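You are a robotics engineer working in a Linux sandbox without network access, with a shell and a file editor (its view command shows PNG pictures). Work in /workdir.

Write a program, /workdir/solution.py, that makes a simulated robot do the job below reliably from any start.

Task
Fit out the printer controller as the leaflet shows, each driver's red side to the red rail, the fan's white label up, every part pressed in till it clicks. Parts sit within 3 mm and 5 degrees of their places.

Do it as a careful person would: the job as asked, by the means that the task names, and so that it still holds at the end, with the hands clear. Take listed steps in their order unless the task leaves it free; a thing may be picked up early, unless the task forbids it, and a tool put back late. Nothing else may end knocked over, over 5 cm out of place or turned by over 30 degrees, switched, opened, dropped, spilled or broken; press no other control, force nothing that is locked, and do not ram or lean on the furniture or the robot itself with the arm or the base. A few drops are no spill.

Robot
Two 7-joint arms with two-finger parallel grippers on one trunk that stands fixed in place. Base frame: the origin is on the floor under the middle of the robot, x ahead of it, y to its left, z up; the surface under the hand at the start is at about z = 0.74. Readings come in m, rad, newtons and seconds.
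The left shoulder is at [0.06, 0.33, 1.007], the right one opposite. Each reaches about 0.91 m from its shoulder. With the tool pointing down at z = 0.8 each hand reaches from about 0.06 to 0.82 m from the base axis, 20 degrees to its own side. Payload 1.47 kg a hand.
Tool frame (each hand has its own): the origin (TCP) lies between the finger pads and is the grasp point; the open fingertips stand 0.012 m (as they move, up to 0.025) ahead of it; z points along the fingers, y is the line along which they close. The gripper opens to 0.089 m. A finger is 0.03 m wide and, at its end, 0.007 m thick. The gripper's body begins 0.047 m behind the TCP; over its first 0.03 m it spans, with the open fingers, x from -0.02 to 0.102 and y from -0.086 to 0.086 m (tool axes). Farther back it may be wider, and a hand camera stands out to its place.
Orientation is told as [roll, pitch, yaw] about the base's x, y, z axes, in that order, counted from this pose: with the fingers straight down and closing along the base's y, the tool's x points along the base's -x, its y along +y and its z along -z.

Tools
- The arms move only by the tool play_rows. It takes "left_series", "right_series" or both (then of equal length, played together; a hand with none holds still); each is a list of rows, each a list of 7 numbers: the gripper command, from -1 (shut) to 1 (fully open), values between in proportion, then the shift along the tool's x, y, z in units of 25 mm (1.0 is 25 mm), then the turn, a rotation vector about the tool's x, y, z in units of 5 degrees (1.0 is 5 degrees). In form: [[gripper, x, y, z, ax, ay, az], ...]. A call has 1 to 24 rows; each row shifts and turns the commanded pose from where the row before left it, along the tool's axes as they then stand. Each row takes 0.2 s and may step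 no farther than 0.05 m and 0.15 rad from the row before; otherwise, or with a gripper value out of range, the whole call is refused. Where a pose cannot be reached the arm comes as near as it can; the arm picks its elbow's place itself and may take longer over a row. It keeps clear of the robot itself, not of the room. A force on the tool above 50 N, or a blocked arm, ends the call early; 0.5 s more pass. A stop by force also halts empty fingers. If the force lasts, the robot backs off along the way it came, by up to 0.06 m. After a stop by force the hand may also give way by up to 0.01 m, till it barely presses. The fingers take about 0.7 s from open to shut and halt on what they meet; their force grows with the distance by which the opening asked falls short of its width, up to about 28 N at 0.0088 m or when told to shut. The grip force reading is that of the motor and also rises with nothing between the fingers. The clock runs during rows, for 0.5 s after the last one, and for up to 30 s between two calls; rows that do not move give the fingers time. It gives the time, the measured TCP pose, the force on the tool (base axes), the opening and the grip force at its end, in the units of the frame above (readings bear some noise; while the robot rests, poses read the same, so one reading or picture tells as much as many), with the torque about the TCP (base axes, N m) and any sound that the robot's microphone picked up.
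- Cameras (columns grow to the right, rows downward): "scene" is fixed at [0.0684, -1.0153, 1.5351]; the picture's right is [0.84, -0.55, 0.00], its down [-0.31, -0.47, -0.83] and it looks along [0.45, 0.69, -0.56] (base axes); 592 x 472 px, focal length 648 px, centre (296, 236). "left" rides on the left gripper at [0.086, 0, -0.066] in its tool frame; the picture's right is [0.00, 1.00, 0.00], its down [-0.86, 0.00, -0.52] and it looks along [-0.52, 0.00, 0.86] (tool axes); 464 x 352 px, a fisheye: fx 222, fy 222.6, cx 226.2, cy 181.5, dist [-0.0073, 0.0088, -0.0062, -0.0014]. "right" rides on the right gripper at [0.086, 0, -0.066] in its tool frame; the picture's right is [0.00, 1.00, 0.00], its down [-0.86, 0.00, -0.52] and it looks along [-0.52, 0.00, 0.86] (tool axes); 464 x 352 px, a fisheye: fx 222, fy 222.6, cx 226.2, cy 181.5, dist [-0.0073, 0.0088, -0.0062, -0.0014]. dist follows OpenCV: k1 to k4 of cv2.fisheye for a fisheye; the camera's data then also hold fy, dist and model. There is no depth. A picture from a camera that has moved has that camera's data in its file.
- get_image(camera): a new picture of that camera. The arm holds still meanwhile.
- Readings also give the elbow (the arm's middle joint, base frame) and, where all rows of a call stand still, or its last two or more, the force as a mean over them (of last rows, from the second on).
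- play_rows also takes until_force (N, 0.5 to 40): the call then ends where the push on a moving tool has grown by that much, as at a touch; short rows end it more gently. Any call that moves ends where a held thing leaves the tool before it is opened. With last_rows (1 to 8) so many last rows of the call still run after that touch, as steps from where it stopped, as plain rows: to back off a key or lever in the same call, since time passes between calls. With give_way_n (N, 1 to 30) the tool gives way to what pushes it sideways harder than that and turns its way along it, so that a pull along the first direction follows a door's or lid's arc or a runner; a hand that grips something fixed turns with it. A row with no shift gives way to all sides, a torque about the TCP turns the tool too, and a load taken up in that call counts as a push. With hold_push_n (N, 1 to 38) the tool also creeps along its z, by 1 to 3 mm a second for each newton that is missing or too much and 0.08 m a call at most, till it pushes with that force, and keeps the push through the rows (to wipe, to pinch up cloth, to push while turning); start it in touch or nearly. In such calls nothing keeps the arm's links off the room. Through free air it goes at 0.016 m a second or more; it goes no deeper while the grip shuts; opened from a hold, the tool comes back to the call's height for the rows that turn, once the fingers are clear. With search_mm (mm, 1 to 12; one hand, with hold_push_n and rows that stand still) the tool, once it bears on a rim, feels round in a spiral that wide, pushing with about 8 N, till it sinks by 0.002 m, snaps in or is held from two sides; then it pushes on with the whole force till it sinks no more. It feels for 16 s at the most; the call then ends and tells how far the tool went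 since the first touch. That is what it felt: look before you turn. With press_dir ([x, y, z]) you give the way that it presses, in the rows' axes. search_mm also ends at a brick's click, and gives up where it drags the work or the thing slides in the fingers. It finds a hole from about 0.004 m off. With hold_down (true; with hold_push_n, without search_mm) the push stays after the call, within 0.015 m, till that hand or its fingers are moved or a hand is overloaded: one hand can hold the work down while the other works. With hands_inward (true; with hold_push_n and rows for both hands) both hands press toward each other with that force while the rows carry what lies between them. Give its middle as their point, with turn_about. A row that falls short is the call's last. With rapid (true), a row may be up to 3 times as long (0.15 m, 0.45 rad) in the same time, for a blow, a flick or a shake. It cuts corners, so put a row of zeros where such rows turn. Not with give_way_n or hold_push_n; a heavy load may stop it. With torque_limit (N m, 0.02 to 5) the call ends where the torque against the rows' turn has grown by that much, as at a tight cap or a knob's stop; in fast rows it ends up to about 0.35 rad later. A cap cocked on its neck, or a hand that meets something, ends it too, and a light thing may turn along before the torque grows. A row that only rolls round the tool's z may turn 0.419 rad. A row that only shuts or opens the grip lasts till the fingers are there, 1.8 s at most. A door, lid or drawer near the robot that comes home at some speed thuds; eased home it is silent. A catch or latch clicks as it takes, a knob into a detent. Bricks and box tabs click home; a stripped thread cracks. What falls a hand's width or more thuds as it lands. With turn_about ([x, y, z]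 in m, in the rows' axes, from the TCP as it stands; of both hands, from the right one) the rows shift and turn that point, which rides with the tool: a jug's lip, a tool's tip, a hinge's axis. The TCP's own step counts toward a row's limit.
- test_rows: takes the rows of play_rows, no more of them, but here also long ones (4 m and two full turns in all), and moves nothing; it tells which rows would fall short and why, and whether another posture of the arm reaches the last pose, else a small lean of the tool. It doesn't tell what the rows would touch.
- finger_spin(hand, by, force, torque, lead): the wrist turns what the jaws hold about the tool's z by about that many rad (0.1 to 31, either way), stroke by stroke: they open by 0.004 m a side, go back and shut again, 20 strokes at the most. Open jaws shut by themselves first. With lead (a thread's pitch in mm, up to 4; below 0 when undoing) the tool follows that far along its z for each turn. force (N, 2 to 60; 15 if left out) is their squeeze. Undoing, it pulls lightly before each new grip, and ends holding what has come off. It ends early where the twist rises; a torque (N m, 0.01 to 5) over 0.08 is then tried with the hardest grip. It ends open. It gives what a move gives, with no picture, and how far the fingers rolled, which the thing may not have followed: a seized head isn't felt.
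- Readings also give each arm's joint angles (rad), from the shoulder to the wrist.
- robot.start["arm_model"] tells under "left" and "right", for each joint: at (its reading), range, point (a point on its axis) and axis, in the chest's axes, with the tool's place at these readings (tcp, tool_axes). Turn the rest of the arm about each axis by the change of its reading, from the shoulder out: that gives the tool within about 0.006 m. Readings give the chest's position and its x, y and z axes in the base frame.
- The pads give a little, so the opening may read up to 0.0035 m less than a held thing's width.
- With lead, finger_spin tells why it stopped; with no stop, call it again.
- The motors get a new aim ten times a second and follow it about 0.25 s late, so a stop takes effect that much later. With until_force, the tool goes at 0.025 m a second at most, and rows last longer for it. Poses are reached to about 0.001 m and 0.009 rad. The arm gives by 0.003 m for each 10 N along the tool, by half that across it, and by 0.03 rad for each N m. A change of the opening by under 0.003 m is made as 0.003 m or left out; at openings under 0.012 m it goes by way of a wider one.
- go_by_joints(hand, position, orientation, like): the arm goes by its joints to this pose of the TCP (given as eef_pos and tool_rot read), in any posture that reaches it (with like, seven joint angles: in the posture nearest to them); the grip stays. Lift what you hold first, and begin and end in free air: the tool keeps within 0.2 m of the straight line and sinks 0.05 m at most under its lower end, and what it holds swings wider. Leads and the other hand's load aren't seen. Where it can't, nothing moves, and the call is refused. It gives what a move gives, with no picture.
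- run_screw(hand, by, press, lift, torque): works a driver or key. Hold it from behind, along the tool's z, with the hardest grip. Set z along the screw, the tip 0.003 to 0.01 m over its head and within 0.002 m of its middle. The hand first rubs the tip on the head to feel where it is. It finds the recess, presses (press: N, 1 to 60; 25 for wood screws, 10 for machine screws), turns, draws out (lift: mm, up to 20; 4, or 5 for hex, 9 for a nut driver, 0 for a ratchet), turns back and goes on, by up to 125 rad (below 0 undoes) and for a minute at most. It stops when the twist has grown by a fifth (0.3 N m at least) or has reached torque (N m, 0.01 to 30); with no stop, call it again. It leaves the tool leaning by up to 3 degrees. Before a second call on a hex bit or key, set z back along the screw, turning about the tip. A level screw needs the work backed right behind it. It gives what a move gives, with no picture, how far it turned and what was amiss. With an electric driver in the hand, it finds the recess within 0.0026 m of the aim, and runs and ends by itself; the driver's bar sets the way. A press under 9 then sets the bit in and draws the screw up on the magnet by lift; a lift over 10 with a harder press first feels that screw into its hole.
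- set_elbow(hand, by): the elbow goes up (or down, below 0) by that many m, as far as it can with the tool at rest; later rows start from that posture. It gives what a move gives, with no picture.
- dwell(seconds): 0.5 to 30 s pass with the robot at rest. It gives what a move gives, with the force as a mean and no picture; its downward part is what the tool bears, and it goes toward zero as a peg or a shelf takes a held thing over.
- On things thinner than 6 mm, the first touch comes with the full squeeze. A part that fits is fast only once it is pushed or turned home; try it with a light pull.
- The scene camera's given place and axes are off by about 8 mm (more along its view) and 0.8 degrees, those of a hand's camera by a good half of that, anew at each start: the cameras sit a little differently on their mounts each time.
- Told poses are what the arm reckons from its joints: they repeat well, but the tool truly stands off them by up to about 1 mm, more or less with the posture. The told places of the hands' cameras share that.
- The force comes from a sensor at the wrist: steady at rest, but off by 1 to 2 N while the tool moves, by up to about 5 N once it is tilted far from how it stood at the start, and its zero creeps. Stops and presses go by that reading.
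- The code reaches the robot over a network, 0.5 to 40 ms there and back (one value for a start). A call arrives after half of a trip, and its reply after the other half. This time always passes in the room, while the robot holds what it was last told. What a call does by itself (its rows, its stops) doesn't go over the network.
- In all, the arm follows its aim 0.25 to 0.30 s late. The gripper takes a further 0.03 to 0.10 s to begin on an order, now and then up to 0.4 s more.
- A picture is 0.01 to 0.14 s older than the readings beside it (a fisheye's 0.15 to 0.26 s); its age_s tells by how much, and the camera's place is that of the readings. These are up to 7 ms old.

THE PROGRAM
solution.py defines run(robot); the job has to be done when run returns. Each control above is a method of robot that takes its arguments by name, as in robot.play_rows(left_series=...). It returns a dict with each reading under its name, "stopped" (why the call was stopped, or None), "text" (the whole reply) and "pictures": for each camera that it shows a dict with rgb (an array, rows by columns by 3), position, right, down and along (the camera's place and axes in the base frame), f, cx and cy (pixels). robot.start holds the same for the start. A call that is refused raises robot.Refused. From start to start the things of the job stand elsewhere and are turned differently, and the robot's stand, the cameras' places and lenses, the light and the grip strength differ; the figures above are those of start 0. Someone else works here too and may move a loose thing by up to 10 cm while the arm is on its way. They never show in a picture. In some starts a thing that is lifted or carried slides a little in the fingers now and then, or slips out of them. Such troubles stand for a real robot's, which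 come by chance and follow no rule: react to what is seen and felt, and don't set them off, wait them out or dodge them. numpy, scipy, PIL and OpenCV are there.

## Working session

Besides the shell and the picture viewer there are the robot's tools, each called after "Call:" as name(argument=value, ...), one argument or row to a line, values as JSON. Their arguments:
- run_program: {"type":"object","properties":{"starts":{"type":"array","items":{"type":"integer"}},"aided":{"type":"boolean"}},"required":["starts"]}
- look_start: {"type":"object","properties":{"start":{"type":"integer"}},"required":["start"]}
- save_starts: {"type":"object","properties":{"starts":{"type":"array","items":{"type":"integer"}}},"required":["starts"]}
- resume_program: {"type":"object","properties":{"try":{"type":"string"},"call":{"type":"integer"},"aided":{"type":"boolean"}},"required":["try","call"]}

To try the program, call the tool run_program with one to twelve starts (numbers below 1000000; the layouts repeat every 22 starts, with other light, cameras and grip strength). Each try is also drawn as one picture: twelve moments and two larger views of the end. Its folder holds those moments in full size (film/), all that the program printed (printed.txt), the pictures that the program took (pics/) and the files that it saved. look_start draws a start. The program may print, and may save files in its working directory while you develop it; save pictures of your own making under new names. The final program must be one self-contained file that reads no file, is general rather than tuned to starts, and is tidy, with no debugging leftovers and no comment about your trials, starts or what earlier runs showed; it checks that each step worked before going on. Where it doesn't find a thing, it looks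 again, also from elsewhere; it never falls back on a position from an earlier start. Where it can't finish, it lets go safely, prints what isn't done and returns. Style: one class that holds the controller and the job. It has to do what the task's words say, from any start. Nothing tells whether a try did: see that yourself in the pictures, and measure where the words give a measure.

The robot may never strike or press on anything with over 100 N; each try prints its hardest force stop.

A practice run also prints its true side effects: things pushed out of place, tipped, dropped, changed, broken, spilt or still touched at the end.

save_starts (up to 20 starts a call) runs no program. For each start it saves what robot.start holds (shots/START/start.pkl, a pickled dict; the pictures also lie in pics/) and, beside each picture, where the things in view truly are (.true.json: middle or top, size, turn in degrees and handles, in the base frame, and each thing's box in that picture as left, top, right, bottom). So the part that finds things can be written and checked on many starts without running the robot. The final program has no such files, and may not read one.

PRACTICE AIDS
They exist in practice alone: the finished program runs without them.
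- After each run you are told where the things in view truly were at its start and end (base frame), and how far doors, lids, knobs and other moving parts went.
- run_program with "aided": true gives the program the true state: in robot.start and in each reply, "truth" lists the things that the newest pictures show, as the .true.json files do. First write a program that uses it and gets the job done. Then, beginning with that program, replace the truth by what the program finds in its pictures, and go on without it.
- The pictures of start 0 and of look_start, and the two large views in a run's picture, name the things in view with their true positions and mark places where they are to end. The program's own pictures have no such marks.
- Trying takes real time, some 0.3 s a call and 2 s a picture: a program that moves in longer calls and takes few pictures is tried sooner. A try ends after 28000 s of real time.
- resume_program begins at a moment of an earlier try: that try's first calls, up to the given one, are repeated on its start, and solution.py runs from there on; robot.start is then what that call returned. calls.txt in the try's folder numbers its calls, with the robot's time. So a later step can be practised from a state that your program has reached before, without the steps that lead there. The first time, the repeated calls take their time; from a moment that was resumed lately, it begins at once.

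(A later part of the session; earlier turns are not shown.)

```bash
cd /workdir; cat src/f_seeing.py
```

```text
    # ------------------------------------------------------------ taking pictures

    def snap(self, hand):
        picture = self.robot.get_image(camera=hand)['pictures'][hand]
        return Record(hand=hand, lens=self.lenses[hand], image=picture['rgb'] * np.float32(self.gains[hand] / 255),
                      tool=self.tool(hand), fingers=finger_model(self.width(hand)))

    def camera(self, view):
        return view.tool @ self.mounts[view.hand]

    def overview(self, shift=0.):
        """Pictures of the whole work top from above."""
        views = []
        for hand, side in SIDE.items():
            self.take_up(hand)
            for x, y, opening in ((.5, .28, 55), (.73, .28, 70), (.73, .09, 25), (.5, .09, 89)):
                above = pose(rot(np.pi * Z) @ rot(18 * DEG * Y) @ DOWN, [x - .06, side * y - .05, TABLE + .21])
                if self.travel(hand, shifted(above, shift * (Y - X))):
                    self.grip(hand, opening)
                    views.append(self.snap(hand))
        return views

    def look(self, point, distance, earlier=(), hands=SIDE):
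        """A close picture of a point, from another side than the earlier views; None if there is no way to it."""
        heights, airspace, options = widened(self.heights(), 3), self.airspace(), []
        angles = grid(np.arange(0, 360, 20), (-15, 0, 15, 30, 45), (-20, 0, 20)) * DEG
        turns = rot(angles[:, :1] * Z) @ rot(angles[:, 1:2] * Y) @ rot(angles[:, 2:] * X) @ DOWN
        for hand, far in itertools.product(hands, (0, .03, .07)):
            mount, opening = self.mounts[hand], round(self.width(hand))
            tools = pose(turns, point - turns @ put(mount, np.multiply([0, -.12, .993], distance + far)))
            sight = (tools @ mount)[:, :3, 3] - point
            sight /= norm(sight)[:, None]
            line = point + sight[:, None] * np.linspace(.035, .1, 10)[:, None]
            free = (line[..., 2] > heights[cells(line)]).all(1)
            free &= clearance(airspace, tools, np.vstack(hand_outline(opening, opening))) > .007
            if not free.any():
                continue
            joints, cost = postures(self.arms[hand], tools[free])
            cost += .12 * norm(joints - self.joints(hand)) + 15 * far + .3 * (hand in self.parked)
            cost += 3 * (np.arccos(sight[free, 2]) - 25 * DEG) ** 2
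            for view in earlier:
                other = self.camera(view)[:3, 3] - point
                cost += 3 * np.maximum(0, 45 * DEG - np.arccos(np.clip(sight[free] @ other / norm(other), -1, 1)))
            options += [(cost[i], hand, tools[free][i]) for i in np.argsort(cost)[:2] if np.isfinite(cost[i])]
        for _, hand, tool in sorted(options, key=lambda option: option[0])[:5]:
            self.take_up(hand)
            if self.travel(hand, tool):
                return self.snap(hand)
        return None

    def calibrate(self, hand, views):
        """Finds the camera's true place from the fingers in its pictures, and its colour cast from the table."""
        lens, start = self.lenses[hand], inv(self.mounts[hand])
        shifts, contrast = grid(*[np.arange(-12, 13, 2) * MM] * 3), 0
        for view in views:
            near = render(lens, [(view.fingers, start)], np.r_[0, 0, lens.size])[1]
            rim = np.where(cv2.erode(near, np.ones((9, 9))) > 0, 0, cv2.dilate(near, np.ones((9, 9))))
            v, u = np.nonzero(rim[:np.nonzero(near)[0].min() + 50])
            v, u = v[::7], u[::7]
            pixels = project(lens, lens.rays[1][:, v, u].T / rim[v, u, None] + shifts[:, None])
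            pixels = np.clip(pixels + .5, 0, lens.size - 1).astype(int)
            sign = near[v, u] > 0
            contrast -= np.log(view.image.mean(2) + .1)[pixels[..., 1], pixels[..., 0]] @ (sign - sign.mean())
        start = shifted(start, shifts[contrast.argmax()])
        sights = [(view, np.eye(4), view.fingers, []) for view in views]
        self.mounts[hand] = inv(align(sights, start, start, (5, 5, 5, .26, .26, .26), (3, 2, 2, 1.5, 1, 1, .7, .7, .7)))
        colours = np.vstack([blur(view.image, 2)[40:200:2, 90:370:2].reshape(-1, 3) for view in views])
        colours = colours[(colours.min(1) > .55 * colours.max(1)) & (colours.min(1) > .15)]
        greenest = colours[np.argsort(colours[:, 0] / colours[:, 1])[:int(.4 * len(colours))]]
        self.gains[hand] = np.float32(PALETTE['table'] / np.median(greenest, 0))
        for view in views:
            view.image *= self.gains[hand]

    # ------------------------------------------------------------ finding things

    def items(self, view, things):
        """The fingers and the things, as the view's camera has them."""
        to_camera = inv(self.camera(view))
        return [(view.fingers, inv(self.mounts[view.hand]))] + [(t.kind.model, to_camera @ t.pose) for t in things]

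    def evidence(self, view, known, point=None):
        """For each material and pixel, how much likelier it is than what is known to be there."""
        lens, camera, items = view.lens, self.camera(view), self.items(view, known)
        likelihood = self.likelihood[:, colour_codes(view.image)]
        faces, near = render(lens, items, np.r_[0, 0, lens.size])
        expected = np.concatenate([[MATERIAL['table']]] + [shape.materials for shape, _ in items])[faces]
        usual = likelihood[[MATERIAL['table'], MATERIAL['wood']]].max(0)
        usual = np.maximum(usual, 0)
        for material in np.unique(expected):
            usual = np.where(widened(np.uint8(expected == material), 2), np.maximum(usual, likelihood[material]), usual)
        size = int(.011 * lens.focal[0] / (camera[2, 3] - TABLE))
        yellow, orange = likelihood[[MATERIAL['yellow'], MATERIAL['orange']]]
        cloth = narrowed(np.uint8(blur(np.float32(yellow > np.maximum(usual, orange)), 1.5) > .5), size)
        usual = np.where(widened(cloth, size + 3), np.maximum(usual, yellow), usual)
        hidden = (faces > 0) & (faces <= len(view.fingers.planes))
        if point is not None:
            hidden |= near * (norm(point - camera[:3, 3]) - .02) > 1
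        rays = lens.rays[1]
        clear = (widened(np.uint8(hidden), 1) == 0) & (rays[2] > .53) & (rays[1] < .4)
        clear[[0, -1]] = clear[:, [0, -1]] = False
        return Record(lens=lens, to_camera=inv(camera), clear=clear, likelihood=likelihood,
                      evidence=np.clip(likelihood - usual, -2, 3) * clear)

    @staticmethod
    def seen_at(sight, points):
        """The pixels of points on the work top, and how well each is seen there."""
        local = put(sight.to_camera, points)
        pixels = np.clip(project(sight.lens, local) + .5, 0, sight.lens.size - 1).astype(int)
        steep = np.maximum(-local @ sight.to_camera[:3, 2] / norm(local), 0)
        v, u = pixels[..., 1], pixels[..., 0]
        return v, u, sight.clear[v, u] * (steep > .45) * steep ** 2 / norm(local) ** 2

    def mosaic(self, sights, layers):
        """The layers of several pictures, laid over the tiles of the work top."""
        total, weights = 0, 1e-6
        for sight, layer in zip(sights, layers):
            v, u, weight = self.seen_at(sight, TILES)
            total, weights = total + weight * layer[v, u], weights + weight
        return np.float32(total / weights)

    def on_board(self, points, margin=0.):
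        return (abs(put(inv(self.board), points)[..., :2]) < BOARD[:2] / 2 + margin).all(-1)

    def find_board(self, sights):
        wood = blur(self.mosaic(sights, [np.tanh(s.likelihood[MATERIAL['wood']] - s.likelihood[MATERIAL['table']]) for s in sights]), 1)
        best, reach = np.array([.65, 0, -np.pi / 2]), np.array([.3, .4, np.pi / 2])
        along = np.linspace(-.95, .95, 30)[:, None]
        edge = np.vstack([s * k + along * k[::-1] for k in np.eye(2) for s in (-1, 1)])
        outward = np.where(abs(edge) == 1, edge, 0)
        for count, depth in ((31, .025), (13, .012), (11, .006), (11, .003), (9, .003)):
            options = best + reach * grid(*[np.linspace(-1, 1, count)] * 3)
            contrast = 0
            for sign in (-1, 1):
                points = (edge * BOARD[:2] / 2 + sign * depth * outward) @ [1, 1j] * np.exp(1j * options[:, 2:])
                i, j = ((np.stack([points.real, points.imag], -1) + options[:, None, :2] - TILES[0, 0, :2]) / (TILE * MM)).T
                contrast -= sign * cv2.remap(wood, np.float32(j), np.float32(i), cv2.INTER_LINEAR).sum(0)
            best, reach = options[contrast.argmax()], reach * 4 / count
        self.board = pose(rot(best[2] * Z), [*best[:2], TABLE + BOARD[2]])
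        self.things = [self.thing(name, self.board @ pose(position=[x * MM, y * MM, 0]))
                       for name, places in HOLDERS.items() for x, y in places]

    def map_ground(self, sights):
        """Heights of the table and the board, and of whatever else is large: low beside the board, a slope behind it."""
        free = self.on_board(TILES, .01) | (stamped(np.zeros(MAP_SIZE, np.float32), self.things)[cells(TILES)] > 0)
        for sight in sights:
            v, u, weight = self.seen_at(sight, TILES)
            table = sight.likelihood[MATERIAL['table']] > np.maximum(sight.likelihood[[MATERIAL['wood'], MATERIAL['white']]].max(0), 1)
            free |= (blur(np.float32(table), 1)[v, u] > .8) & (weight > 0)
        large = widened(narrowed(np.uint8(~free), 6), 6) > 0
        depth = put(inv(self.board), TILES)[..., 1]
        behind = large & (depth > BOARD[1] / 2)
        heights = np.where(behind, np.minimum(.01 + 2.1 * TILE * MM * np.cumsum(behind, 0), .28), .06 * large * (depth > -.2))
        self.table = ~large
        self.ground = np.float32(TABLE + np.kron(heights, np.ones((TILE, TILE))))
        outline = put(self.board, np.array([[1, 1, 0], [1, -1, 0], [-1, -1, 0], [-1, 1, 0]]) * BOARD / 2)
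        cv2.fillConvexPoly(self.ground, np.transpose(cells(outline)[::-1]), TABLE + BOARD[2])

    @staticmethod
    def thing(name, T, **facts):
        return Record(**{'name': name, 'kind': KINDS[name], 'pose': T, 'views': [], 'sureness': 1., 'odd': False,
                         'inspected': False, 'seat': None, 'failures': [], **facts})

    def named(self, name):
        return [t for t in self.things if t.name == name]

    def others(self, *things):
        return [t for t in self.things if all(t is not other for other in things)]

    def middle(self, thing):
        return put(thing.pose, thing.kind.model.middle)

    def heights(self, skip=None):
        return stamped(self.ground, self.others(skip, self.held))

    def airspace(self):
        """The heights to keep above on the way, with room for things that haven't been seen."""
        return np.maximum(widened(self.heights(), 10), TABLE + (.036 if self.named('lid') else .06))

    def place(self, thing, T):
        """Records a thing's pose, and that of all that is seated in it."""
        thing.pose = T
        for part in self.things:
            if part.seat and part.seat.base == thing.name:
                self.place(part, T @ part.seat.pose)

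    def refine(self, thing, views, spread, axes=np.eye(3), **options):
        middle = self.middle(thing)
        near = [t for t in self.others(thing) if norm(self.middle(t) - middle) < .03 + norm(t.kind.model.size + thing.kind.model.size) / 2]
        sights = [(view, inv(self.camera(view)), thing.kind.model, self.items(view, near)) for view in views]
        return align(sights, thing.pose, pose(axes, middle), spread, **options)

    def candidates(self, name, point, sights, radius, tumbled):
        """The best place within radius of a point for each turn of a thing: at rest, or also tumbled anyhow."""
        kind, steps = KINDS[name], np.linspace(-radius, radius, 13)
        places = np.r_[point[:2], TABLE] + grid(steps, steps, [0, BOARD[2]])
        places = places[np.where(places[:, 2] > TABLE, self.on_board(places, .005), ~self.on_board(places, -.005))]
        floor = np.median(self.heights()[cells(places)])
        if floor > places[:, 2].max() + .003:
            places = np.r_[places, places * [1, 1, 0] + floor * Z]
        spot, options = places.mean(0), []
        for up in kind.rests:
            yaws = np.arange(0, 360 / kind.turns ** abs(up[2]), 5 if kind.large else 12) * DEG
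            options += [(T, places - spot, False) for T in resting(kind.model, rot(np.outer(yaws, Z)) @ aligning(up, Z), spot)]
        if tumbled and not kind.large:
            offsets = grid(steps[2:-2], steps[2:-2], np.arange(places[:, 2].min(), places[:, 2].max() + .01, .003) - spot[2])
            turns = Rotation.random(1600 // kind.turns, random_state=0).as_matrix()
            options += [(T, offsets, True) for T in resting(kind.model, turns, spot)]
        for holder in self.named(kind.holder):
            if norm(holder.pose[:2, 3] - point[:2]) < radius + .01:
                options.append((raised(holder.pose, kind.perch), grid(*[np.linspace(-.003, .003, 7)] * 2, [0]), False))
        for T, offsets, odd in options:
            scores = match(sights, kind.model, T, offsets)[0]
            yield self.thing(name, shifted(T, offsets[scores.argmax()]), score=scores.max(), odd=odd)

    def identify(self, names, point, views, radius=.012, tumbled=False):
        """The thing of one of these names that the views show near a point, or None."""
        sights = [self.evidence(view, self.things, point) for view in views]
        weights = np.array([self.seen_at(sight, point)[2] for sight in sights])
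        best = [i for i in np.argsort(-weights)[:3] if weights[i] > 0]
        if not best:
            return None
        views, sights = [views[i] for i in best], [sights[i] for i in best]
        found = sorted((t for name in names for t in self.candidates(name, point, sights, radius, tumbled)), key=lambda t: -t.score)
        finalists = []
        for t in found:
            rivals = [other for other in finalists if other.odd == t.odd]
            if t.score > .6 * found[0].score and len(rivals) < 4 and not any(self.alike(t, other, 25 * DEG) for other in rivals):
                finalists.append(t)
        for t in finalists:
            t.pose = self.refine(t, views, FREE if t.odd or t.kind.large else RESTING)
            (t.score,), area = match(sights, t.kind.model, t.pose, np.zeros((1, 3)), 3000)
            t.sureness, t.views = t.score / area, views
        self.note('finalists', finalists)
        thing = max(finalists, key=lambda t: t.score * (.93 if t.odd else 1), default=None)
        return thing if thing and thing.sureness > .3 else None

    @staticmethod
    def alike(a, b, within):
        symmetric = turned(np.arange(a.kind.turns) * 2 * np.pi / a.kind.turns)
        return a.name == b.name and norm(rotvec(inv(b.pose) @ a.pose @ symmetric)).min() < within

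    def inspect(self, name, point, old=None):
        """Takes close pictures of a point from two sides. What they show of this kind's colour replaces the old thing."""
        kind, views = KINDS[name], []
        for _ in range(2):
            view = self.look(point, .21 if kind.large else .135, views)
            views += [view] if view else []
        self.things = self.others(old)
        thing = self.identify(same_colour(name), point, views, .03 if kind.large else .012, tumbled=True)
        if thing:
            thing.inspected, thing.failures = True, old.failures if old else []
            self.things.append(thing)
            self.place(thing, thing.pose)
        self.note('inspect', name, point, thing)
        return thing

    def shown(self, thing, view, nudges):
        """The nudge at which a view shows a thing best, how sure that is, and the area (mm2) of it in view."""
        sight = self.evidence(view, self.others(thing), self.middle(thing))
        scores, area = match([sight], thing.kind.model, thing.pose, nudges, 1000)
        return nudges[scores.argmax()], scores.max() / area, area

    def track(self, thing, view):
        """Brings a thing's pose up to date with a new view; false if it isn't where it was."""
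        nudge, sureness, area = self.shown(thing, view, grid(*[np.linspace(-.004, .004, 9)] * 2, [0]))
        before = thing.pose
        if area > .15 * thing.kind.model.size[:2].prod() / MM ** 2:
            if sureness < .4 * thing.sureness:
                self.note('track lost', thing, sureness, area)
                return False
            if norm(nudge) > .002 or thing.kind.large:
                thing.pose, thing.views = shifted(thing.pose, nudge * (norm(nudge) > .002)), []
            thing.views = thing.views[-2:] + [view]
            if len(thing.views) > 1:
                thing.pose = self.refine(thing, thing.views, FREE if thing.odd else RESTING)
            self.place(thing, self.refine(thing, [view], (4, 4, 2, 1, 1, 4) if thing.kind.large else (3, 3, .2, .2, .2, 10)))
        self.note('track', thing, before, sureness, area)
        return True

    def search(self, name, views, closely=False):
        """Adds to the known things those of this kind's colour that are missing and that the views show."""
        kind, names = KINDS[name], same_colour(name)
        count = sum(max(1, len(KINDS[other].sockets)) - len(self.named(other)) for other in names)
        if count <= 0:
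            return
        size = kind.model.size[:2].min()
        sights = [self.evidence(view, self.things) for view in views]
        layers = [np.maximum(s.evidence[kind.colour], 0) * (s.likelihood[kind.colour] > s.likelihood.max(0) - 1) for s in sights]
        heat = blur(self.mosaic(sights, layers), max(size, .02) / 3 / (TILE * MM))
        heat *= (put(inv(self.board), TILES)[..., 1] < BOARD[1] / 2 + .04) & self.on_board(TILES, .35 if closely else .2)
        if not kind.large:
            heat *= narrowed(np.uint8(self.table), 2)
        for holder in self.named(kind.holder):
            heat[norm(TILES - holder.pose[:3, 3]) < .003] += .3 * (name == 'wifi module')
        found = []
        for _ in range(count + 2):
            point = TILES.reshape(-1, 3)[heat.argmax()]
            if heat.max() < (.04 if closely else .15) or closely and len(found) == count:
                break
            heat[norm(TILES - point) < max(.018, .8 * size)] = 0
            thing = self.inspect(name, point + .008 * Z) if closely else self.identify(names, point, views, max(.012, .3 * size))
            if thing:
                found.append(thing)
                self.things = self.others(thing) + [thing]
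        self.things = self.others(*sorted(found, key=lambda t: -t.score)[count:])

    def restock(self, views, names):
        for closely, name in itertools.product((False, True), names):
            self.search(name, views, closely)

    def survey(self):
        """Calibrates the cameras and finds the board, the free table and the parts."""
        views = self.overview()
        for hand in SIDE:
            self.calibrate(hand, [view for view in views if view.hand == hand])
        sights = [self.evidence(view, []) for view in views]
        self.find_board(sights)
        self.search('case', views)
        self.search('lid', views)
        self.map_ground(sights)
        self.restock(views, ['case'] + PARTS)
        self.note('survey')

    def find(self, name):
        """A loose thing of this name, freshly inspected. Searches the top anew if none is where it was."""
        for shift in (0, .04, -.04, None):
            while loose := [t for t in self.named(name) if not t.seat]:
                thing = min(loose, key=lambda t: (len(t.failures), not t.inspected, -self.elbow_room(t)))
                if thing.inspected:
                    return thing
                self.inspect(name, self.middle(thing), thing)
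            if shift is not None:
                self.things = [t for t in self.things if t.inspected or t.name not in same_colour(name)]
                self.restock(self.overview(shift), [name])
        return None

    def elbow_room(self, thing):
        return min(norm(put(t.pose, t.kind.model.corners) - self.middle(thing)).min() for t in self.others(thing))

    def note(self, *words):
        pass
```

```bash
cd /workdir; cat src/g_planning.py; cat src/dev_tail.py build.sh env.sh
```

```text
    # ------------------------------------------------------------ planning

    def groups(self, kind):
        if kind.groups is None:
            kind.groups = grasp_groups(kind.model)
        return kind.groups

    def obstacles(self, skip=None):
        heights = self.heights(skip)
        return Record(tight=widened(heights, 1), roomy=widened(heights, 4), coarse=widened(heights, 10))

    def room(self, kind, T, obstacles, most_lean):
        """For a thing at a pose, what each grasp of each group costs for its nearness to the obstacles."""
        costs = {}
        for number, group in enumerate(self.groups(kind)):
            turn = T[:3, :3] @ group.turn
            if lean(turn) > most_lean or abs(turn[2, 1]) > .5:
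                continue
            places, (fingers, body) = put(T, group.places), (points @ turn.T for points in hand_outline(group.width, group.opening))
            fingers, body = fingers[np.argsort(fingers[:, 2])[:280]], body[np.argsort(body[:, 2])[:300]]
            free = np.arange(len(places))
            for count in (8, 60):
                free = free[gaps(obstacles.tight, places[free], fingers[:count]) > 0]
            gap, wide_gap = (gaps(heights, places[free], fingers) for heights in (obstacles.tight, obstacles.roomy))
            body_gap = gaps(obstacles.coarse, places[free], body)
            cost = np.full(len(places), np.inf)
            cost[free] = np.where((gap > 0) & (body_gap > .004), .8 * (wide_gap < 0), np.inf)
            cost[free] += .5 * np.exp(-abs(gap) / .0015) + 1.5 * np.exp(-abs(body_gap) / .005)
            if np.isfinite(cost.min()):
                costs[number] = cost + .3 * (lean(turn) / STEEPEST) ** 4 + 4 * turn[2, 1] ** 2
        return costs

    def effort(self, tools):
        """For each hand and tool pose, how awkward it is to be there and a little above."""
        both = np.r_[tools, raised(tools, .06)]
        return np.array([postures(self.arms[hand], both)[1].reshape(2, -1).max(0) for hand in SIDE])

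    def berth(self, kind, T, obstacles, most_lean=STEEPEST, **facts):
        """A pose in which a thing may be taken or left, with the costs of the grasps there."""
        room, groups = self.room(kind, T, obstacles, most_lean), self.groups(kind)
        tools = [T @ pose(groups[k].turn, groups[k].places[(cost + groups[k].cost).argmin()]) for k, cost in room.items()]
        effort = dict(zip(room, self.effort(np.array(tools)).T[..., None])) if room else {}
        return Record(**{'poses': T[None], 'room': room, 'effort': effort, 'value': np.full(1, np.inf), 'lands': None,
                         'toll': 0, 'base': None, **facts})

    def spots(self, kind, obstacles):
        """A free place on the table for each hand to set things down at."""
        clear = np.uint8(self.table & (obstacles.tight[cells(TILES)] < TABLE + MM))
        margin = cv2.distanceTransform(clear, cv2.DIST_L2, 5)[::5, ::5] * TILE * MM - norm(kind.model.size[:2]) / 2
        places = TILES[::5, ::5] - BOARD[2] * Z
        merit = 3 * np.minimum(margin, .07) - 9 * (margin < .02)
        return [places.reshape(-1, 3)[(merit - norm(places - [.4, .24 * side, TABLE])).argmax()] for side in SIDE.values()]

    def spot_efforts(self, spot, obstacles):
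        """The effort of each hand at a spot, by the tool's yaw and pitch."""
        angles = grid(YAWS, PITCHES)
        tools = pose(rot(angles[:, :1] * Z) @ rot(angles[:, 1:] * Y) @ DOWN, spot)
        fingers, body = hand_outline(18, 30)
        tools = shifted(tools, -tools[:, :3, 2] * tip_reach(18) * MM + np.outer(.003 + .015 * abs(np.sin(angles[:, 1])), Z))
        if tuple(spot) not in self.efforts:
            self.efforts[tuple(spot)] = self.effort(tools)
        blocked = clearance(widened(obstacles.coarse - (obstacles.coarse < TABLE + MM), 8), tools, body) < .004
        return np.where(blocked, np.inf, self.efforts[tuple(spot)]).reshape(2, len(YAWS), len(PITCHES))

    def table_berths(self, kind, obstacles):
        """The thing's resting poses on the free spots, and the leaning poses from which it falls upright."""
        if kind.stances is None:
            stances = [(aligning(up, Z), 0) for up in kind.rests]
            stances += [(rot(s * angle * DEG * axis), angle / 40) for angle in range(6, (kind.slack or 0) + 1, 6)
                        for axis in (X, Y) for s in (-1, 1)]
            flat = Record(tight=None, roomy=None, coarse=None)
            kind.stances = [(turn, toll, self.room(kind, resting(kind.model, turn, np.zeros(3)), flat, STEEPEST))
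                            for turn, toll in stances]
        spots, berths = self.spots(kind, obstacles), []
        tables = np.array([self.spot_efforts(spot, obstacles) for spot in spots])
        for turn, toll, room in kind.stances:
            effort = {}
            for number in room:
                yaw, pitch, _ = Rotation.from_matrix(turn @ kind.groups[number].turn @ DOWN).as_euler('ZYX')
                column = tables[..., abs(PITCHES - pitch).argmin()]
                effort[number] = np.hstack(np.roll(column, -round(yaw / YAWS[1]), 2))
            poses = np.vstack([resting(kind.model, rot(np.outer(YAWS, Z)) @ turn, spot) for spot in spots])
            berths.append(Record(poses=poses, room=room, effort=effort, value=np.full(len(poses), np.inf), toll=toll,
                                 lands=berths[0] if toll else None, base=None))
        return berths

    def holder_berths(self, thing, obstacles):
        berths = []
        for holder in self.things:
            taken = any(t is not thing and t is not holder and norm(self.middle(t) - self.middle(holder)) < .018 for t in self.things)
            if holder.name == thing.kind.holder and not taken:
                for T in holder.pose @ turned([0, np.pi]):
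                    home = self.berth(thing.kind, raised(T, thing.kind.perch), obstacles, base=holder, toll=.3)
                    berths += [home, self.berth(thing.kind, raised(T, thing.kind.perch + .002), obstacles, base=holder, toll=.5, lands=home)]
        return berths

    def seat_berths(self, kind, seat, obstacles):
        berths, (base,) = [], self.named(seat.base)
        for T in base.pose @ seat.pose @ turned(np.arange(kind.turns) * 2 * np.pi / kind.turns):
            berth = self.berth(kind, T, obstacles, tilt(T) + DEG, base=base, value=np.zeros(1))
            for number, cost in berth.room.items():
                group = kind.groups[number]
                cost += 200 * norm(group.places[:, :2]) + (5 if kind.holder else .3) * abs(group.turn[0, 1])
            berths.append(berth)
        return berths

    def moves(self, kind, source, targets):
        """The cost from each pose of the source, for each target and group of grasps and for both hands."""
        for target in targets:
            value = (target.lands or target).value + target.toll + 1
            if np.isfinite(value.min()):
                for number in source.room.keys() & target.room.keys():
                    costs = source.room[number] + target.room[number] + kind.groups[number].cost
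                    arrival = target.effort[number] + value
                    yield costs.min() + source.effort[number] + arrival.min(1, keepdims=True), target, number, costs, arrival

    def plan(self, thing, seat, earlier=None):
        """The first move of the cheapest chain that brings a thing to its seat, or without one to a free spot."""
        kind, obstacles = thing.kind, self.obstacles(thing)
        stops = self.table_berths(kind, obstacles)
        if seat:
            stops += self.holder_berths(thing, obstacles)
            seats = self.seat_berths(kind, seat, obstacles)
            for _, stop in itertools.product(range(3), stops):
                if stop.lands is None:
                    for total, *_ in self.moves(kind, stop, seats + stops):
                        stop.value = np.minimum(stop.value, total.min(0))
            stops = [stop for stop in stops + seats if not (thing.odd and stop.base)]
        else:
            for stop in stops:
                stop.value[:] = 0
        options = []
        for total, target, number, costs, arrival in self.moves(kind, self.berth(kind, thing.pose, obstacles), stops):
            turn = thing.pose[:3, :3] @ kind.groups[number].turn
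            for index, hand in enumerate(SIDE):
                cost = total[index, 0] + .2 * (hand in self.parked)
                cost += sum(hand == h and np.trace(turn @ failed.T) > 2.9 for h, failed in thing.failures)
                cost -= .5 * (earlier is not None and hand == earlier.hand and np.trace(turn @ earlier.turn.T) > 2.97)
                options.append((cost, hand, target, kind.groups[number], costs.argmin(), arrival[index].argmin(), turn))
        for cost, hand, target, group, place, which, turn in sorted(options, key=lambda option: option[0])[:40]:
            grasp, end = pose(group.turn, group.places[place]), target.poses[which]
            tools = np.array([thing.pose, end]) @ grasp
            fingers, body = hand_outline(group.width, group.opening)
            if (np.isfinite(cost + self.effort(tools)[list(SIDE).index(hand)].sum())
                    and clearance(obstacles.coarse, tools, body).min() > .003):
                wide = clearance(obstacles.tight, tools, hand_outline(group.width, group.opening + 6)[0]) > -.0001
                return Record(hand=hand, grasp=grasp, turn=turn, width=group.width, openings=group.opening + 5 * wide, cost=cost,
                              gap=clearance(obstacles.tight, tools[:1], fingers)[0], end=end, base=target.base,
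                              within=None if target.base is None else inv(target.base.pose) @ end,
                              lands=(target.lands or target).poses[which], seat=seat if target.base and target.base.kind.large else None)
        return None



import pickle,time,traceback
np.set_printoptions(suppress=True,linewidth=200,precision=1)
def eul(T): return (Rotation.from_matrix(T[:3,:3]@DOWN).as_euler('ZYX')/DEG).round().astype(int)
class Dev(Fitter):
    def __init__(s,robot):
        super().__init__(robot); s.log=[]; s.n=0; s.tr=[]; s.ev=[]; s.p=[]
    def say(s,*a): print('[%d/%d]'%(s.n,len(s.log)),*a,flush=True)
    def err(s,t):
        c=[k for k in s.tr if 'size' in k and t.name.split()[-1].replace('module','wifi') in k['name'].replace('lid fan','fan')]
        if not c: return ''
        k=min(c,key=lambda k:norm(k['centre']-s.middle(t))); return 'TRUE%s t%d'%((s.middle(t)-k['centre'])*1e3,k['tilt'])
    def d(s,t): return 'None' if t is None else '%s%s@%s t%d s%.1f %s'%(t.name,'(odd)' if t.odd else '',(s.middle(t)*1e3).round().astype(int),tilt(t.pose)/DEG,t.sureness,s.err(t))
    def note(s,w,*a):
        mm=lambda T:untwist(T)/np.repeat([MM,DEG],3)
        if w=='travel': return
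        elif w=='finalists': s.fin=' '.join('%s%d:t%d'%('o'*t.odd,t.score,tilt(t.pose)/DEG) for t in sorted(a[0],key=lambda t:-t.score))
        elif w=='inspect': s.say('inspect',a[0],'->',s.d(a[2]),'|',getattr(s,'fin',''))
        elif w=='track': s.say('  track',s.d(a[0]),'moved',(s.middle(a[0])-put(a[1],a[0].kind.model.middle))*1e3,rotvec(a[0].pose@inv(a[1]))/DEG,'s%.1f a%d'%a[2:])
        elif w=='track lost': s.say('  TRACK LOST',s.d(a[0]),'s%.1f a%d'%a[1:])
        elif w=='survey': s.say('survey',*['\n     '+s.d(t) for t in s.things[6:]])
        elif w=='plan':
            t,m=a; s.say(' plan',t.name,'NONE' if m is None else '%s w%.0f %s>%s t%d gap%.1f %s c%.1f'%(m.hand,m.width,eul(t.pose@m.grasp),eul(m.end@m.grasp)[:2],tilt(m.end)/DEG,m.gap*1e3,'SEAT' if m.seat else 'holder' if m.base else (m.end[:2,3]*1e3).round(),m.cost))
        elif w in('lower','drag'): s.say(' ',w,(s.tool(a[0])-a[1])[:3,3]*1e3,rotvec(s.tool(a[0])@inv(a[1]))/DEG,'F',np.array(s.reading[a[0]+'_force']),'stop' if s.reading['stopped'] else '','w%.1f'%s.width(a[0])); s.goal=a[1]
        elif w=='press': s.say('  press',a[1],(s.tool(a[0])-s.goal)[:3,3]*1e3,rotvec(s.tool(a[0])@inv(s.goal))/DEG,'F',np.array(s.reading[a[0]+'_force']),'CLICK' if s.clicked else '')
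        elif w=='gripped': s.say('  gripped %.1f want %.1f'%(s.width(a[0]),a[1].width))
        elif w=='set down': s.say('  set down',s.d(a[1]),'ok' if a[0].inspected else 'UNSURE',(s.middle(a[1])-put(a[2],a[0].kind.model.middle))*1e3 if a[1] else '',s.fin)
        elif w=='slide': s.say('  slide',a[1]/np.repeat([MM,DEG],3),s.err(a[0]))
        elif w=='confirm': s.say('  confirm',s.d(a[0]),'s%.1f'%a[1])
        elif w=='case': s.say('case shift',a[0]*1e3,[t.name for t in a[1]])
        elif w=='dropped': s.say('DROPPED',a[0].name)
        else: s.say(w.upper(),*a)
        if w in('track','inspect','slide','confirm','set down','survey','plan','track lost'): s.ev.append((w,s.n,len(s.log),[(t.name,t.pose,t.odd,t.inspected,t.seat and (t.seat.base,t.seat.pose),t is s.held,t is a[0] if a else False) for t in s.things]))
    def call(s,control,**k):
        s.n+=1; ok=super().call(control,**k)
        if s.reading.get('heard') and s.reading['heard']!='snap': s.say('   HEARD',s.reading['heard'])
        if not ok and 'as much as was asked' not in s.reading['stopped']: s.say('   STOP',control,s.reading['stopped'][:150])
        return ok
    def travel(s,hand,target):
        ok=super().travel(hand,target)
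        if not ok: s.say('   TRAVEL FAILED',hand,target[:3,3]*1e3,eul(target),'at',s.tool(hand)[:3,3]*1e3,eul(s.tool(hand)))
        return ok
    def snap(s,hand):
        r=s.robot.get_image(camera=hand); p=r['pictures'][hand]; s.n+=1
        s.log.append(dict(hand=hand,rgb=p['rgb'],tool=s.tool(hand),width=s.width(hand),tag=None,truth=r.get('truth')))
        s.tr=(s.tr if len(s.log)<9 else [])+(r.get('truth') or [])
        return Record(hand=hand,lens=s.lenses[hand],image=p['rgb']*np.float32(s.gains[hand]/255),tool=s.tool(hand),fingers=finger_model(s.width(hand)))
def run(robot):
    f=Dev(robot)
    try: f.run()
    except Exception: traceback.print_exc(); print(traceback.format_exc())
    finally:
        print('calls',f.n,'pics',len(f.log),'cpu %.0f'%time.process_time(),'clock',f.reading['clock'])
        st={k:v for k,v in robot.start.items() if k!='text'}; pickle.dump(dict(start=st,log=f.log,ev=f.ev,state=(f.mounts,f.gains,f.board,f.ground.astype(np.float32),f.table)),open('log.pkl','wb'))
#!/bin/bash
# build.sh [dev]
cat src/[a-z]_*.py > solution.py; [ "$1" = dev ] && cat src/dev_tail.py >> solution.py; python -m py_compile solution.py && wc -l solution.py
export OMP_NUM_THREADS=1 OPENBLAS_NUM_THREADS=1 PYTHONPATH=/workdir:$PYTHONPATH
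```

```bash
cd /workdir; cat src/h_handling.py; cat tdry.py off.py
```

```text
    # ------------------------------------------------------------ handling

    def hover(self, hand, target, least=.025):
        """Travels to a pose right above target, clear of everything."""
        opening = round(self.width(hand))
        lack = .008 - clearance(widened(self.heights(), 10), target[None], np.r_[(*hand_outline(opening, opening), self.load)])[0]
        return self.travel(hand, raised(target, max(least, lack)))

    def lower(self, hand, target, beyond=0., force=4):
        """Feels its way straight down to target and a little beyond; returns how far above target it ended."""
        height = self.tool(hand)[2, 3] - target[2, 3]
        if self.line(hand, raised(target, height)) and self.line(hand, raised(target, .011), .005, until_force=5):
            self.line(hand, raised(target, -beyond), .002, until_force=force)
        self.note('lower', hand, target)
        return self.tool(hand)[2, 3] - target[2, 3]

    def rise(self, hand, height):
        """Goes up by the joints, which also ends what push is left."""
        target = raised(self.tool(hand), height)
        return self.swing(hand, target, self.joints(hand)) or self.line(hand, target)

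    def holds(self, hand, width):
        return self.width(hand) > max(width - 2.5, 1)

    def release(self, hand, opening):
        self.grip(hand, opening)
        self.held, self.load = None, np.zeros((0, 3))
        self.rise(hand, .015)
        self.line(hand, raised(self.tool(hand), .025))

    def approach(self, thing, seat):
        """Plans a move and hovers over its grasp, until a picture from there bears the plan out."""
        earlier = None
        for _ in range(5):
            move = self.plan(thing, seat, earlier)
            self.note('plan', thing, move)
            if move is None:
                return None
            hand, target = move.hand, thing.pose @ move.grasp
            if earlier and hand == earlier.hand and np.trace(move.turn @ earlier.turn.T) > 2.97:
                return move
            self.take_up(hand)
            self.grip(hand, move.openings[0])
            if not self.hover(hand, target):
                thing.failures.append((hand, move.turn))
                earlier = None
                continue
            view, earlier = self.snap(hand), move
            if not self.track(thing, view):
                thing.inspected = False
                return None
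            for other in self.others(thing):
                if not other.seat and norm(put(other.pose, other.kind.hull) - self.middle(thing)).min() < .04:
                    other.inspected &= self.track(other, view)
        return None

    def take(self, thing, move):
        """Grips and lifts the thing; false, with the hand clear again, if it isn't held as planned."""
        hand, target = move.hand, thing.pose @ move.grasp
        self.grip(hand, move.openings[0])
        if self.lower(hand, target, .0015 * (move.gap < .0012), 3) < .002 + .002 * thing.odd:
            self.grip(hand, 0)
            self.note('gripped', hand, move)
            if abs(self.width(hand) - move.width) < 1.5 or thing.odd and self.holds(hand, 0):
                error = untwist(inv(target) @ self.tool(hand))
                move.grasp, move.width = move.grasp @ twist(error * [1, 0, 1, 0, 1, 0]), self.width(hand)
                self.held, self.load = thing, put(inv(move.grasp), thing.kind.hull)
                self.line(hand, raised(self.tool(hand), .03), .01)
                if self.holds(hand, move.width):
                    return True
        thing.failures.append((hand, move.turn))
        self.release(hand, move.openings[0])
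        return False

    def slide(self, thing, move, view):
        """How the held thing has moved between the pads, as a twist in the tool's axes."""
        axes = view.tool[:3, :3]
        thing.pose = expected = view.tool @ inv(move.grasp)
        nudge = self.shown(thing, view, grid([0], [0], np.linspace(-.008, .008, 17)) @ axes.T)[0]
        thing.pose = shifted(expected, nudge * (norm(nudge) > .0015))
        thing.pose = self.refine(thing, [view], (1, .3, 3, .3, 5, .3), axes)
        frame = pose(axes, put(expected, thing.kind.model.middle))
        return untwist(inv(frame) @ thing.pose @ inv(expected) @ frame)

    def set_down(self, thing, move, end, lands, beyond):
        """Lowers the held thing to a pose, lets go and looks how it came to rest."""
        hand = move.hand
        left = self.lower(hand, end @ move.grasp, beyond, 3)
        self.release(hand, move.openings[1])
        thing.pose, thing.views, thing.inspected = lands, [], False
        if left < .004:
            self.things = self.others(thing)
            found = self.identify([thing.name], self.middle(thing), [self.snap(hand)], .008)
            if found and self.alike(found, thing, 20 * DEG) and found.sureness > .6 * thing.sureness:
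                thing.pose, thing.views, thing.inspected, thing.odd = found.pose, found.views, True, False
            self.things.append(thing)
            self.note('set down', thing, found, lands)

    def set_aside(self, thing, move):
        """Puts the held thing down as it is on a free spot, to be taken anew."""
        hand, index = move.hand, list(SIDE).index(move.hand)
        self.rise(hand, .03)
        spot = self.spots(thing.kind, self.obstacles())[index]
        ends = resting(thing.kind.model, rot(np.outer(YAWS, Z)) @ (self.tool(hand) @ inv(move.grasp))[:3, :3], spot)
        for end in ends[np.argsort(self.effort(ends @ move.grasp)[index])[:3]]:
            if self.hover(hand, end @ move.grasp):
                break
        else:
            end = thing.pose = move.start
            self.hover(hand, end @ move.grasp)
        self.set_down(thing, move, end, end, .008)

    def press(self, hand):
        """Presses down harder and harder, giving way to the sides, till a click is heard."""
        for force in (10, 18, 27, 33, 38):
            if not self.clicked:
                self.play(hand, np.zeros((6, 6)), hold_push_n=force, give_way_n=1.5)
                self.note('press', hand, force)
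        return self.clicked

    def deliver(self, thing, move):
        """Carries the held thing to where the move ends; false if it is still held, or lost."""
        hand, base = move.hand, move.base
        for _ in range(2):
            if not self.hover(hand, (base.pose @ move.within if base else move.end) @ move.grasp) or not self.holds(hand, move.width):
                return False
            if base is None:
                self.set_down(thing, move, move.end, move.lands, .003)
                return True
            view = self.snap(hand)
            slide = self.slide(thing, move, view)
            self.note('slide', thing, slide)
            if not self.track(base, view):
                base.inspected = False
                return False
            if abs(slide[[0, 2, 4]] / [.0015, .003, 6 * DEG]).max() > 1:
                return False
            end = base.pose @ move.within
            if not move.seat:
                self.set_down(thing, move, end, end @ inv(move.end) @ move.lands, 0)
                return True
            self.clicked = False
            if self.lower(hand, end @ move.grasp, .002, 5) < .0105 and self.press(hand):
                self.release(hand, move.openings[1])
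                thing.pose, thing.views = end, []
                return self.confirm(thing, move, self.snap(hand))
            self.rise(hand, .02)
        return False

    def confirm(self, thing, move, view):
        """Records the thing as seated if the view shows it in its place."""
        thing.seat = Record(base=move.seat.base, pose=move.within)
        thing.pose = move.base.pose @ move.within
        self.track(move.base, view)
        sureness = self.shown(thing, view, np.zeros((1, 3)))[1]
        self.note('confirm', thing, sureness, view)
        return True

    def transfer(self, thing, seat):
        """Makes one move with a thing, toward its seat or else out of the way; false if no move was found."""
        move = self.approach(thing, seat)
        if move is None:
            return not thing.inspected
        move.start = thing.pose
        if not self.take(thing, move):
            thing.inspected = False
        elif not self.deliver(thing, move):
            if self.holds(move.hand, move.width):
                self.set_aside(thing, move)
            else:
                self.note('dropped', thing)
                self.release(move.hand, move.openings[0])
                self.things = self.others(thing)
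        return True

    # ------------------------------------------------------------ the case

    def support(self, poses):
        """For poses of the case, the height of the top that would bear it under every socket; NaN if it would rock."""
        sockets = np.array([(x, y, 0, 1 / MM) for name in PARTS for x, y in KINDS[name].sockets]) * MM
        rim = np.c_[KINDS['case'].hull, np.ones(len(KINDS['case'].hull))]
        on = self.on_board(np.einsum('nab,mb->nma', poses[:, :3], sockets), -.01).all(1)
        off = ~self.on_board(np.einsum('nab,mb->nma', poses[:, :3], rim), .004).any(1)
        return np.where(on, TABLE + BOARD[2], np.where(off, TABLE, np.nan))

    def stretch(self, poses, name, socket):
        """For poses of the case, how far an arm must reach to serve a socket, and the holder that goes with it."""
        points, reaches = poses[:, :2, :2] @ np.multiply(socket, MM) + poses[:, :2, 3], []
        for arm in self.arms.values():
            holder = min((norm(t.pose[:2, 3] - arm.points[0, :2]) for t in self.named(KINDS[name].holder)), default=0)
            reaches.append(np.maximum(norm(points - arm.points[0, :2]), holder))
        return np.min(reaches, 0)

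    def settle_case(self, jobs):
        """Slides the case, if need be, to where it lies firmly and the next of the (name, socket) jobs is within reach."""
        for _ in range(10):
            case = self.find('case')
            if case is None:
                return False
            if np.isfinite(self.support(case.pose[None])[0]) and self.stretch(case.pose[None], *jobs[0])[0] < REACH:
                return True
            level = pose(aligning(case.pose[:3, 2], Z) @ case.pose[:3, :3], case.pose[:3, 3])
            shifts = grid(*[np.arange(-.2, .201, .008)] * 2, [0])
            ends = shifted(level, shifts)
            tops = np.array([self.support(shifted(ends, .008 * s * X)) for s in (-1, 1)]).T
            cost = np.where(tops[:, 0] == tops[:, 1], norm(shifts), np.inf) + 3 * np.maximum(.43 - ends[:, 0, 3], 0)
            for number, job in enumerate(jobs):
                cost += np.maximum(self.stretch(ends, *job) - REACH + .015, 0) * (.5 if number else 30)
            hull = put(level, case.kind.hull)
            cost += np.where(self.table[tuple(np.floor_divide(cells(hull[::7] + shifts[:, None]), TILE))].all(1), 0, np.inf)
            blocking = []
            for t in self.others(case):
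                if not t.seat:
                    way = put(t.pose, t.kind.hull)[:, None, None] - np.linspace(.1, 1, 10)[:, None, None] * shifts[np.isfinite(cost)]
                    hit = np.zeros(len(shifts), bool)
                    hit[np.isfinite(cost)] = (abs(put(inv(level), way)[..., :2]) < case.kind.model.size[:2] / 2 + .003).all(-1).any((0, 1))
                    cost[hit] += .12 if t.name in PARTS else np.inf
                    blocking.append((t, hit))
            best = cost.argmin()
            if not np.isfinite(cost[best]):
                return False
            blockers = [t for t, hit in blocking if hit[best]]
            self.note('case', shifts[best], blockers)
            if not blockers:
                self.drag(case, raised(ends[best], tops[best, 0] - case.kind.hull[:, 2].min() - ends[best, 2, 3]))
            elif blockers[0].inspected:
                self.transfer(blockers[0], None)
            else:
                self.inspect(blockers[0].name, self.middle(blockers[0]), blockers[0])
        return False

    def drag(self, case, end):
        """Takes the case by a wall and slides it to a pose."""
        shift = (end - case.pose)[:3, 3]
        via = shifted(end, -shift * [1, 1, 0]) if end[2, 3] > TABLE + .016 else shifted(case.pose, shift * [1, 1, 0])
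        path = np.vstack([between(a, b, np.linspace(0, 1, 6)) for a, b in ((case.pose, via), (via, end))])
        walls = [(x, s * 53.1, 0) for x in range(-56, 57, 8) for s in (-1, 1)] + [(s * 83.1, y, 90) for y in range(-24, 25, 8) for s in (-1, 1)]
        grasps = np.array([pose(rot((turn + flip) * DEG * Z) @ DOWN, np.array([x, y, 2.5 + tip_reach(2)]) * MM)
                           for x, y, turn in walls for flip in (0, 180)])
        fingers, body = hand_outline(10, 13)
        heights = widened(self.heights(), 1)
        around = widened(stamped(self.ground, [t for t in self.others(case) if not t.seat]), 4)
        free = clearance(heights, case.pose @ grasps, np.r_[fingers[abs(fingers[:, 1]) > .0055], body]) > 0
        free &= np.min([clearance(around, T @ grasps, np.r_[fingers, body]) for T in path], 0) > 0
        grasps = grasps[free]
        arms = (case.pose @ grasps)[:, :3, 3] - case.pose[:3, 3]
        cost = np.maximum(self.effort(case.pose @ grasps), self.effort(end @ grasps))
        cost += 10 * abs(np.cross(arms, shift)[:, 2]) / norm(shift) + 6 * arms[:, 0] + 2 * norm(arms)
        case.inspected = False
        for index, number in np.transpose(np.unravel_index(np.argsort(cost, None)[:3], cost.shape)):
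            hand, grasp = list(SIDE)[index], grasps[number]
            self.take_up(hand)
            self.grip(hand, 13)
            if self.hover(hand, case.pose @ grasp):
                if self.track(case, self.snap(hand)) and self.lower(hand, case.pose @ grasp) < .003:
                    self.grip(hand, 0)
                    for T in (via, end):
                        if self.holds(hand, 0):
                            self.line(hand, T @ grasp, .004, until_force=25)
                            self.note('drag', hand, T @ grasp)
                    self.place(case, self.tool(hand) @ inv(grasp))
                self.release(hand, 13)
                return

    # ------------------------------------------------------------ the job

    def fit(self, name, socket, jobs):
        """Brings one part of this name into a socket; true once it has clicked and is seen in its place."""
        base, height = ('lid', LID_TOP) if name == 'fan' else ('case', CASE_RIM if name == 'lid' else .5)
        seat = Record(base=base, pose=pose(position=np.array([*socket, height]) * MM))
        seated = sum(bool(t.seat) for t in self.things)
        for _ in range(16):
            if name != 'fan' and not self.settle_case(jobs):
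                return False
            thing = self.find(name)
            if thing is None:
                return False
            if not self.transfer(thing, seat):
                thing.failures.append((None, np.eye(3)))
                thing.inspected = False
                loose = [t for t in self.others(thing) if t.name in PARTS and not t.seat]
                nearest = min(loose, key=lambda t: norm(put(t.pose, t.kind.hull) - self.middle(thing)).min(), default=None)
                if nearest and norm(put(nearest.pose, nearest.kind.hull) - self.middle(thing)).min() < .04:
                    nearest = self.inspect(nearest.name, self.middle(nearest), nearest)
                    if nearest:
                        self.transfer(nearest, None)
            if sum(bool(t.seat) for t in self.things) > seated:
                return True
        return False

    def run(self):
        self.survey()
        jobs = [(name, socket) for name in PARTS for socket in KINDS[name].sockets]
        while jobs and self.fit(*jobs[0], jobs):
            self.note('fitted', *jobs[0])
            jobs.pop(0)
        for hand in SIDE:
            self.park(hand)
        print('Not fitted: ' + ', '.join(name for name, _ in jobs) if jobs else 'All parts are fitted.')


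def run(robot):
    Fitter(robot).run()
from off import *
# dry check of the case logic
for n in map(int,sys.argv[1:]):
    f=Off(n); f.mounts,f.gains,f.board,th,f.ground,f.table=pickle.load(open('tmp/sv%d.pkl'%n,'rb')); f.things=[f.thing(a,b,inspected=True) for a,b in th]
    jobs=[(name,s) for name in PARTS for s in KINDS[name].sockets]
    f.note=lambda w,*a: print(' ',w,a[0],[t.name for t in a[1]]) if w=='case' else None
    f.take_up=lambda h:0; f.grip=lambda h,o:0
    def hov(h,T): print('   grasp',h,put(inv(f.named('case')[0].pose),T[:3,3])*1e3); return False
    f.hover=hov; od=f.drag
    def dr(c,e): od(c,e); c.pose=e; c.inspected=True
    f.drag=dr; f.transfer=lambda t,s: setattr(f,'things',f.others(t))
    print(n); t0=time.time()
    while len(jobs)>1:
        ok=f.settle_case(jobs)
        if not ok: print('  FAIL',jobs[0])
        k=f.named(jobs.pop(0)[0]); f.things=f.others(*k[:1])
    print('  %.1fs'%(time.time()-t0))
import pickle,time,glob,sys,os
SRC=sorted(f[:-3] for f in os.listdir('/workdir/src') if f[1]=='_')
def load_src(names=None): return ''.join(open('/workdir/src/%s.py'%n).read() for n in (names.split() if names else SRC))
open('/tmp/prog_%d.py'%os.getpid(),'w').write(load_src()); exec(compile(load_src(),'/tmp/prog_%d.py'%os.getpid(),'exec'))
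np.set_printoptions(suppress=True,linewidth=190,precision=2)
def logfile(n): return sorted(glob.glob('/workdir/runs/*_start%d/log.pkl'%n))[0]
class Off(Fitter):
    def __init__(s,n):
        s.D=D=pickle.load(open(logfile(n) if isinstance(n,int) else n,'rb')); super().__init__(Record(start=D['start'])); s.L=D['log']
    def view(s,i):
        l=s.L[i]; return Record(hand=l['hand'],lens=s.lenses[l['hand']],image=l['rgb']*np.float32(s.gains[l['hand']]/255),tool=l['tool'],fingers=finger_model(l['width']))
    def overview(s,shift=0): s.V=[s.view(i) for i in range(8)]; return s.V
    def truth(s,ids=range(8)): return list({(t['name'],tuple(t['centre'])):t for i in ids for t in s.L[i]['truth']}.values())
    def note(s,*a): print(*a)
    def draw(s,v,things,area=None,scale=1):
        area=np.r_[0,0,v.lens.size] if area is None else area
        faces,_=render(v.lens,s.items(v,things)[1:],area,2); im=cv2.resize(np.ascontiguousarray(crop(v.image,area)[...,::-1]),None,fx=scale,fy=scale,interpolation=cv2.INTER_CUBIC); im=(255*np.clip(im,0,1)**.8).astype(np.uint8)
        f=cv2.medianBlur(cv2.resize(faces.astype(np.float32),im.shape[1::-1],interpolation=cv2.INTER_NEAREST),3); e=cv2.morphologyEx(f,cv2.MORPH_GRADIENT,np.ones((2,2)))>0; im[e]=im[e]//2+np.array([127,0,127],np.uint8); return im
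def tile(ims,c,out):
    h=max(i.shape[0] for i in ims); w=max(i.shape[1] for i in ims); ims=[np.pad(i,((0,h-i.shape[0]),(0,w-i.shape[1]),(0,0))) for i in ims]
    while len(ims)%c: ims.append(ims[0]*0)
    cv2.imwrite(out,np.vstack([np.hstack(ims[i:i+c]) for i in range(0,len(ims),c)]))
```

View /workdir/start0/pics/000_scene.png

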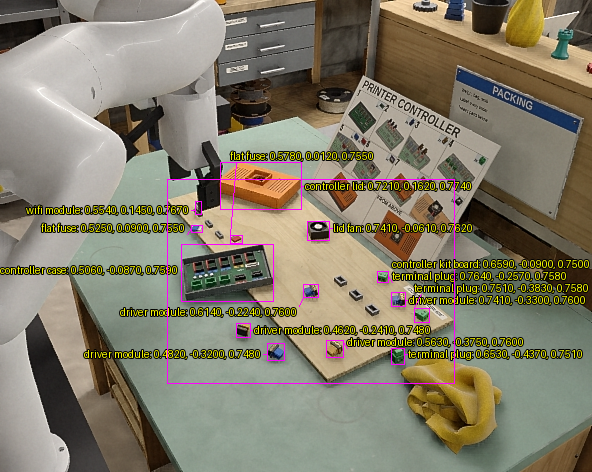

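```bash
cd /workdir; . ./env.sh; ./build.sh dev
```

```text
1570 solution.py
```

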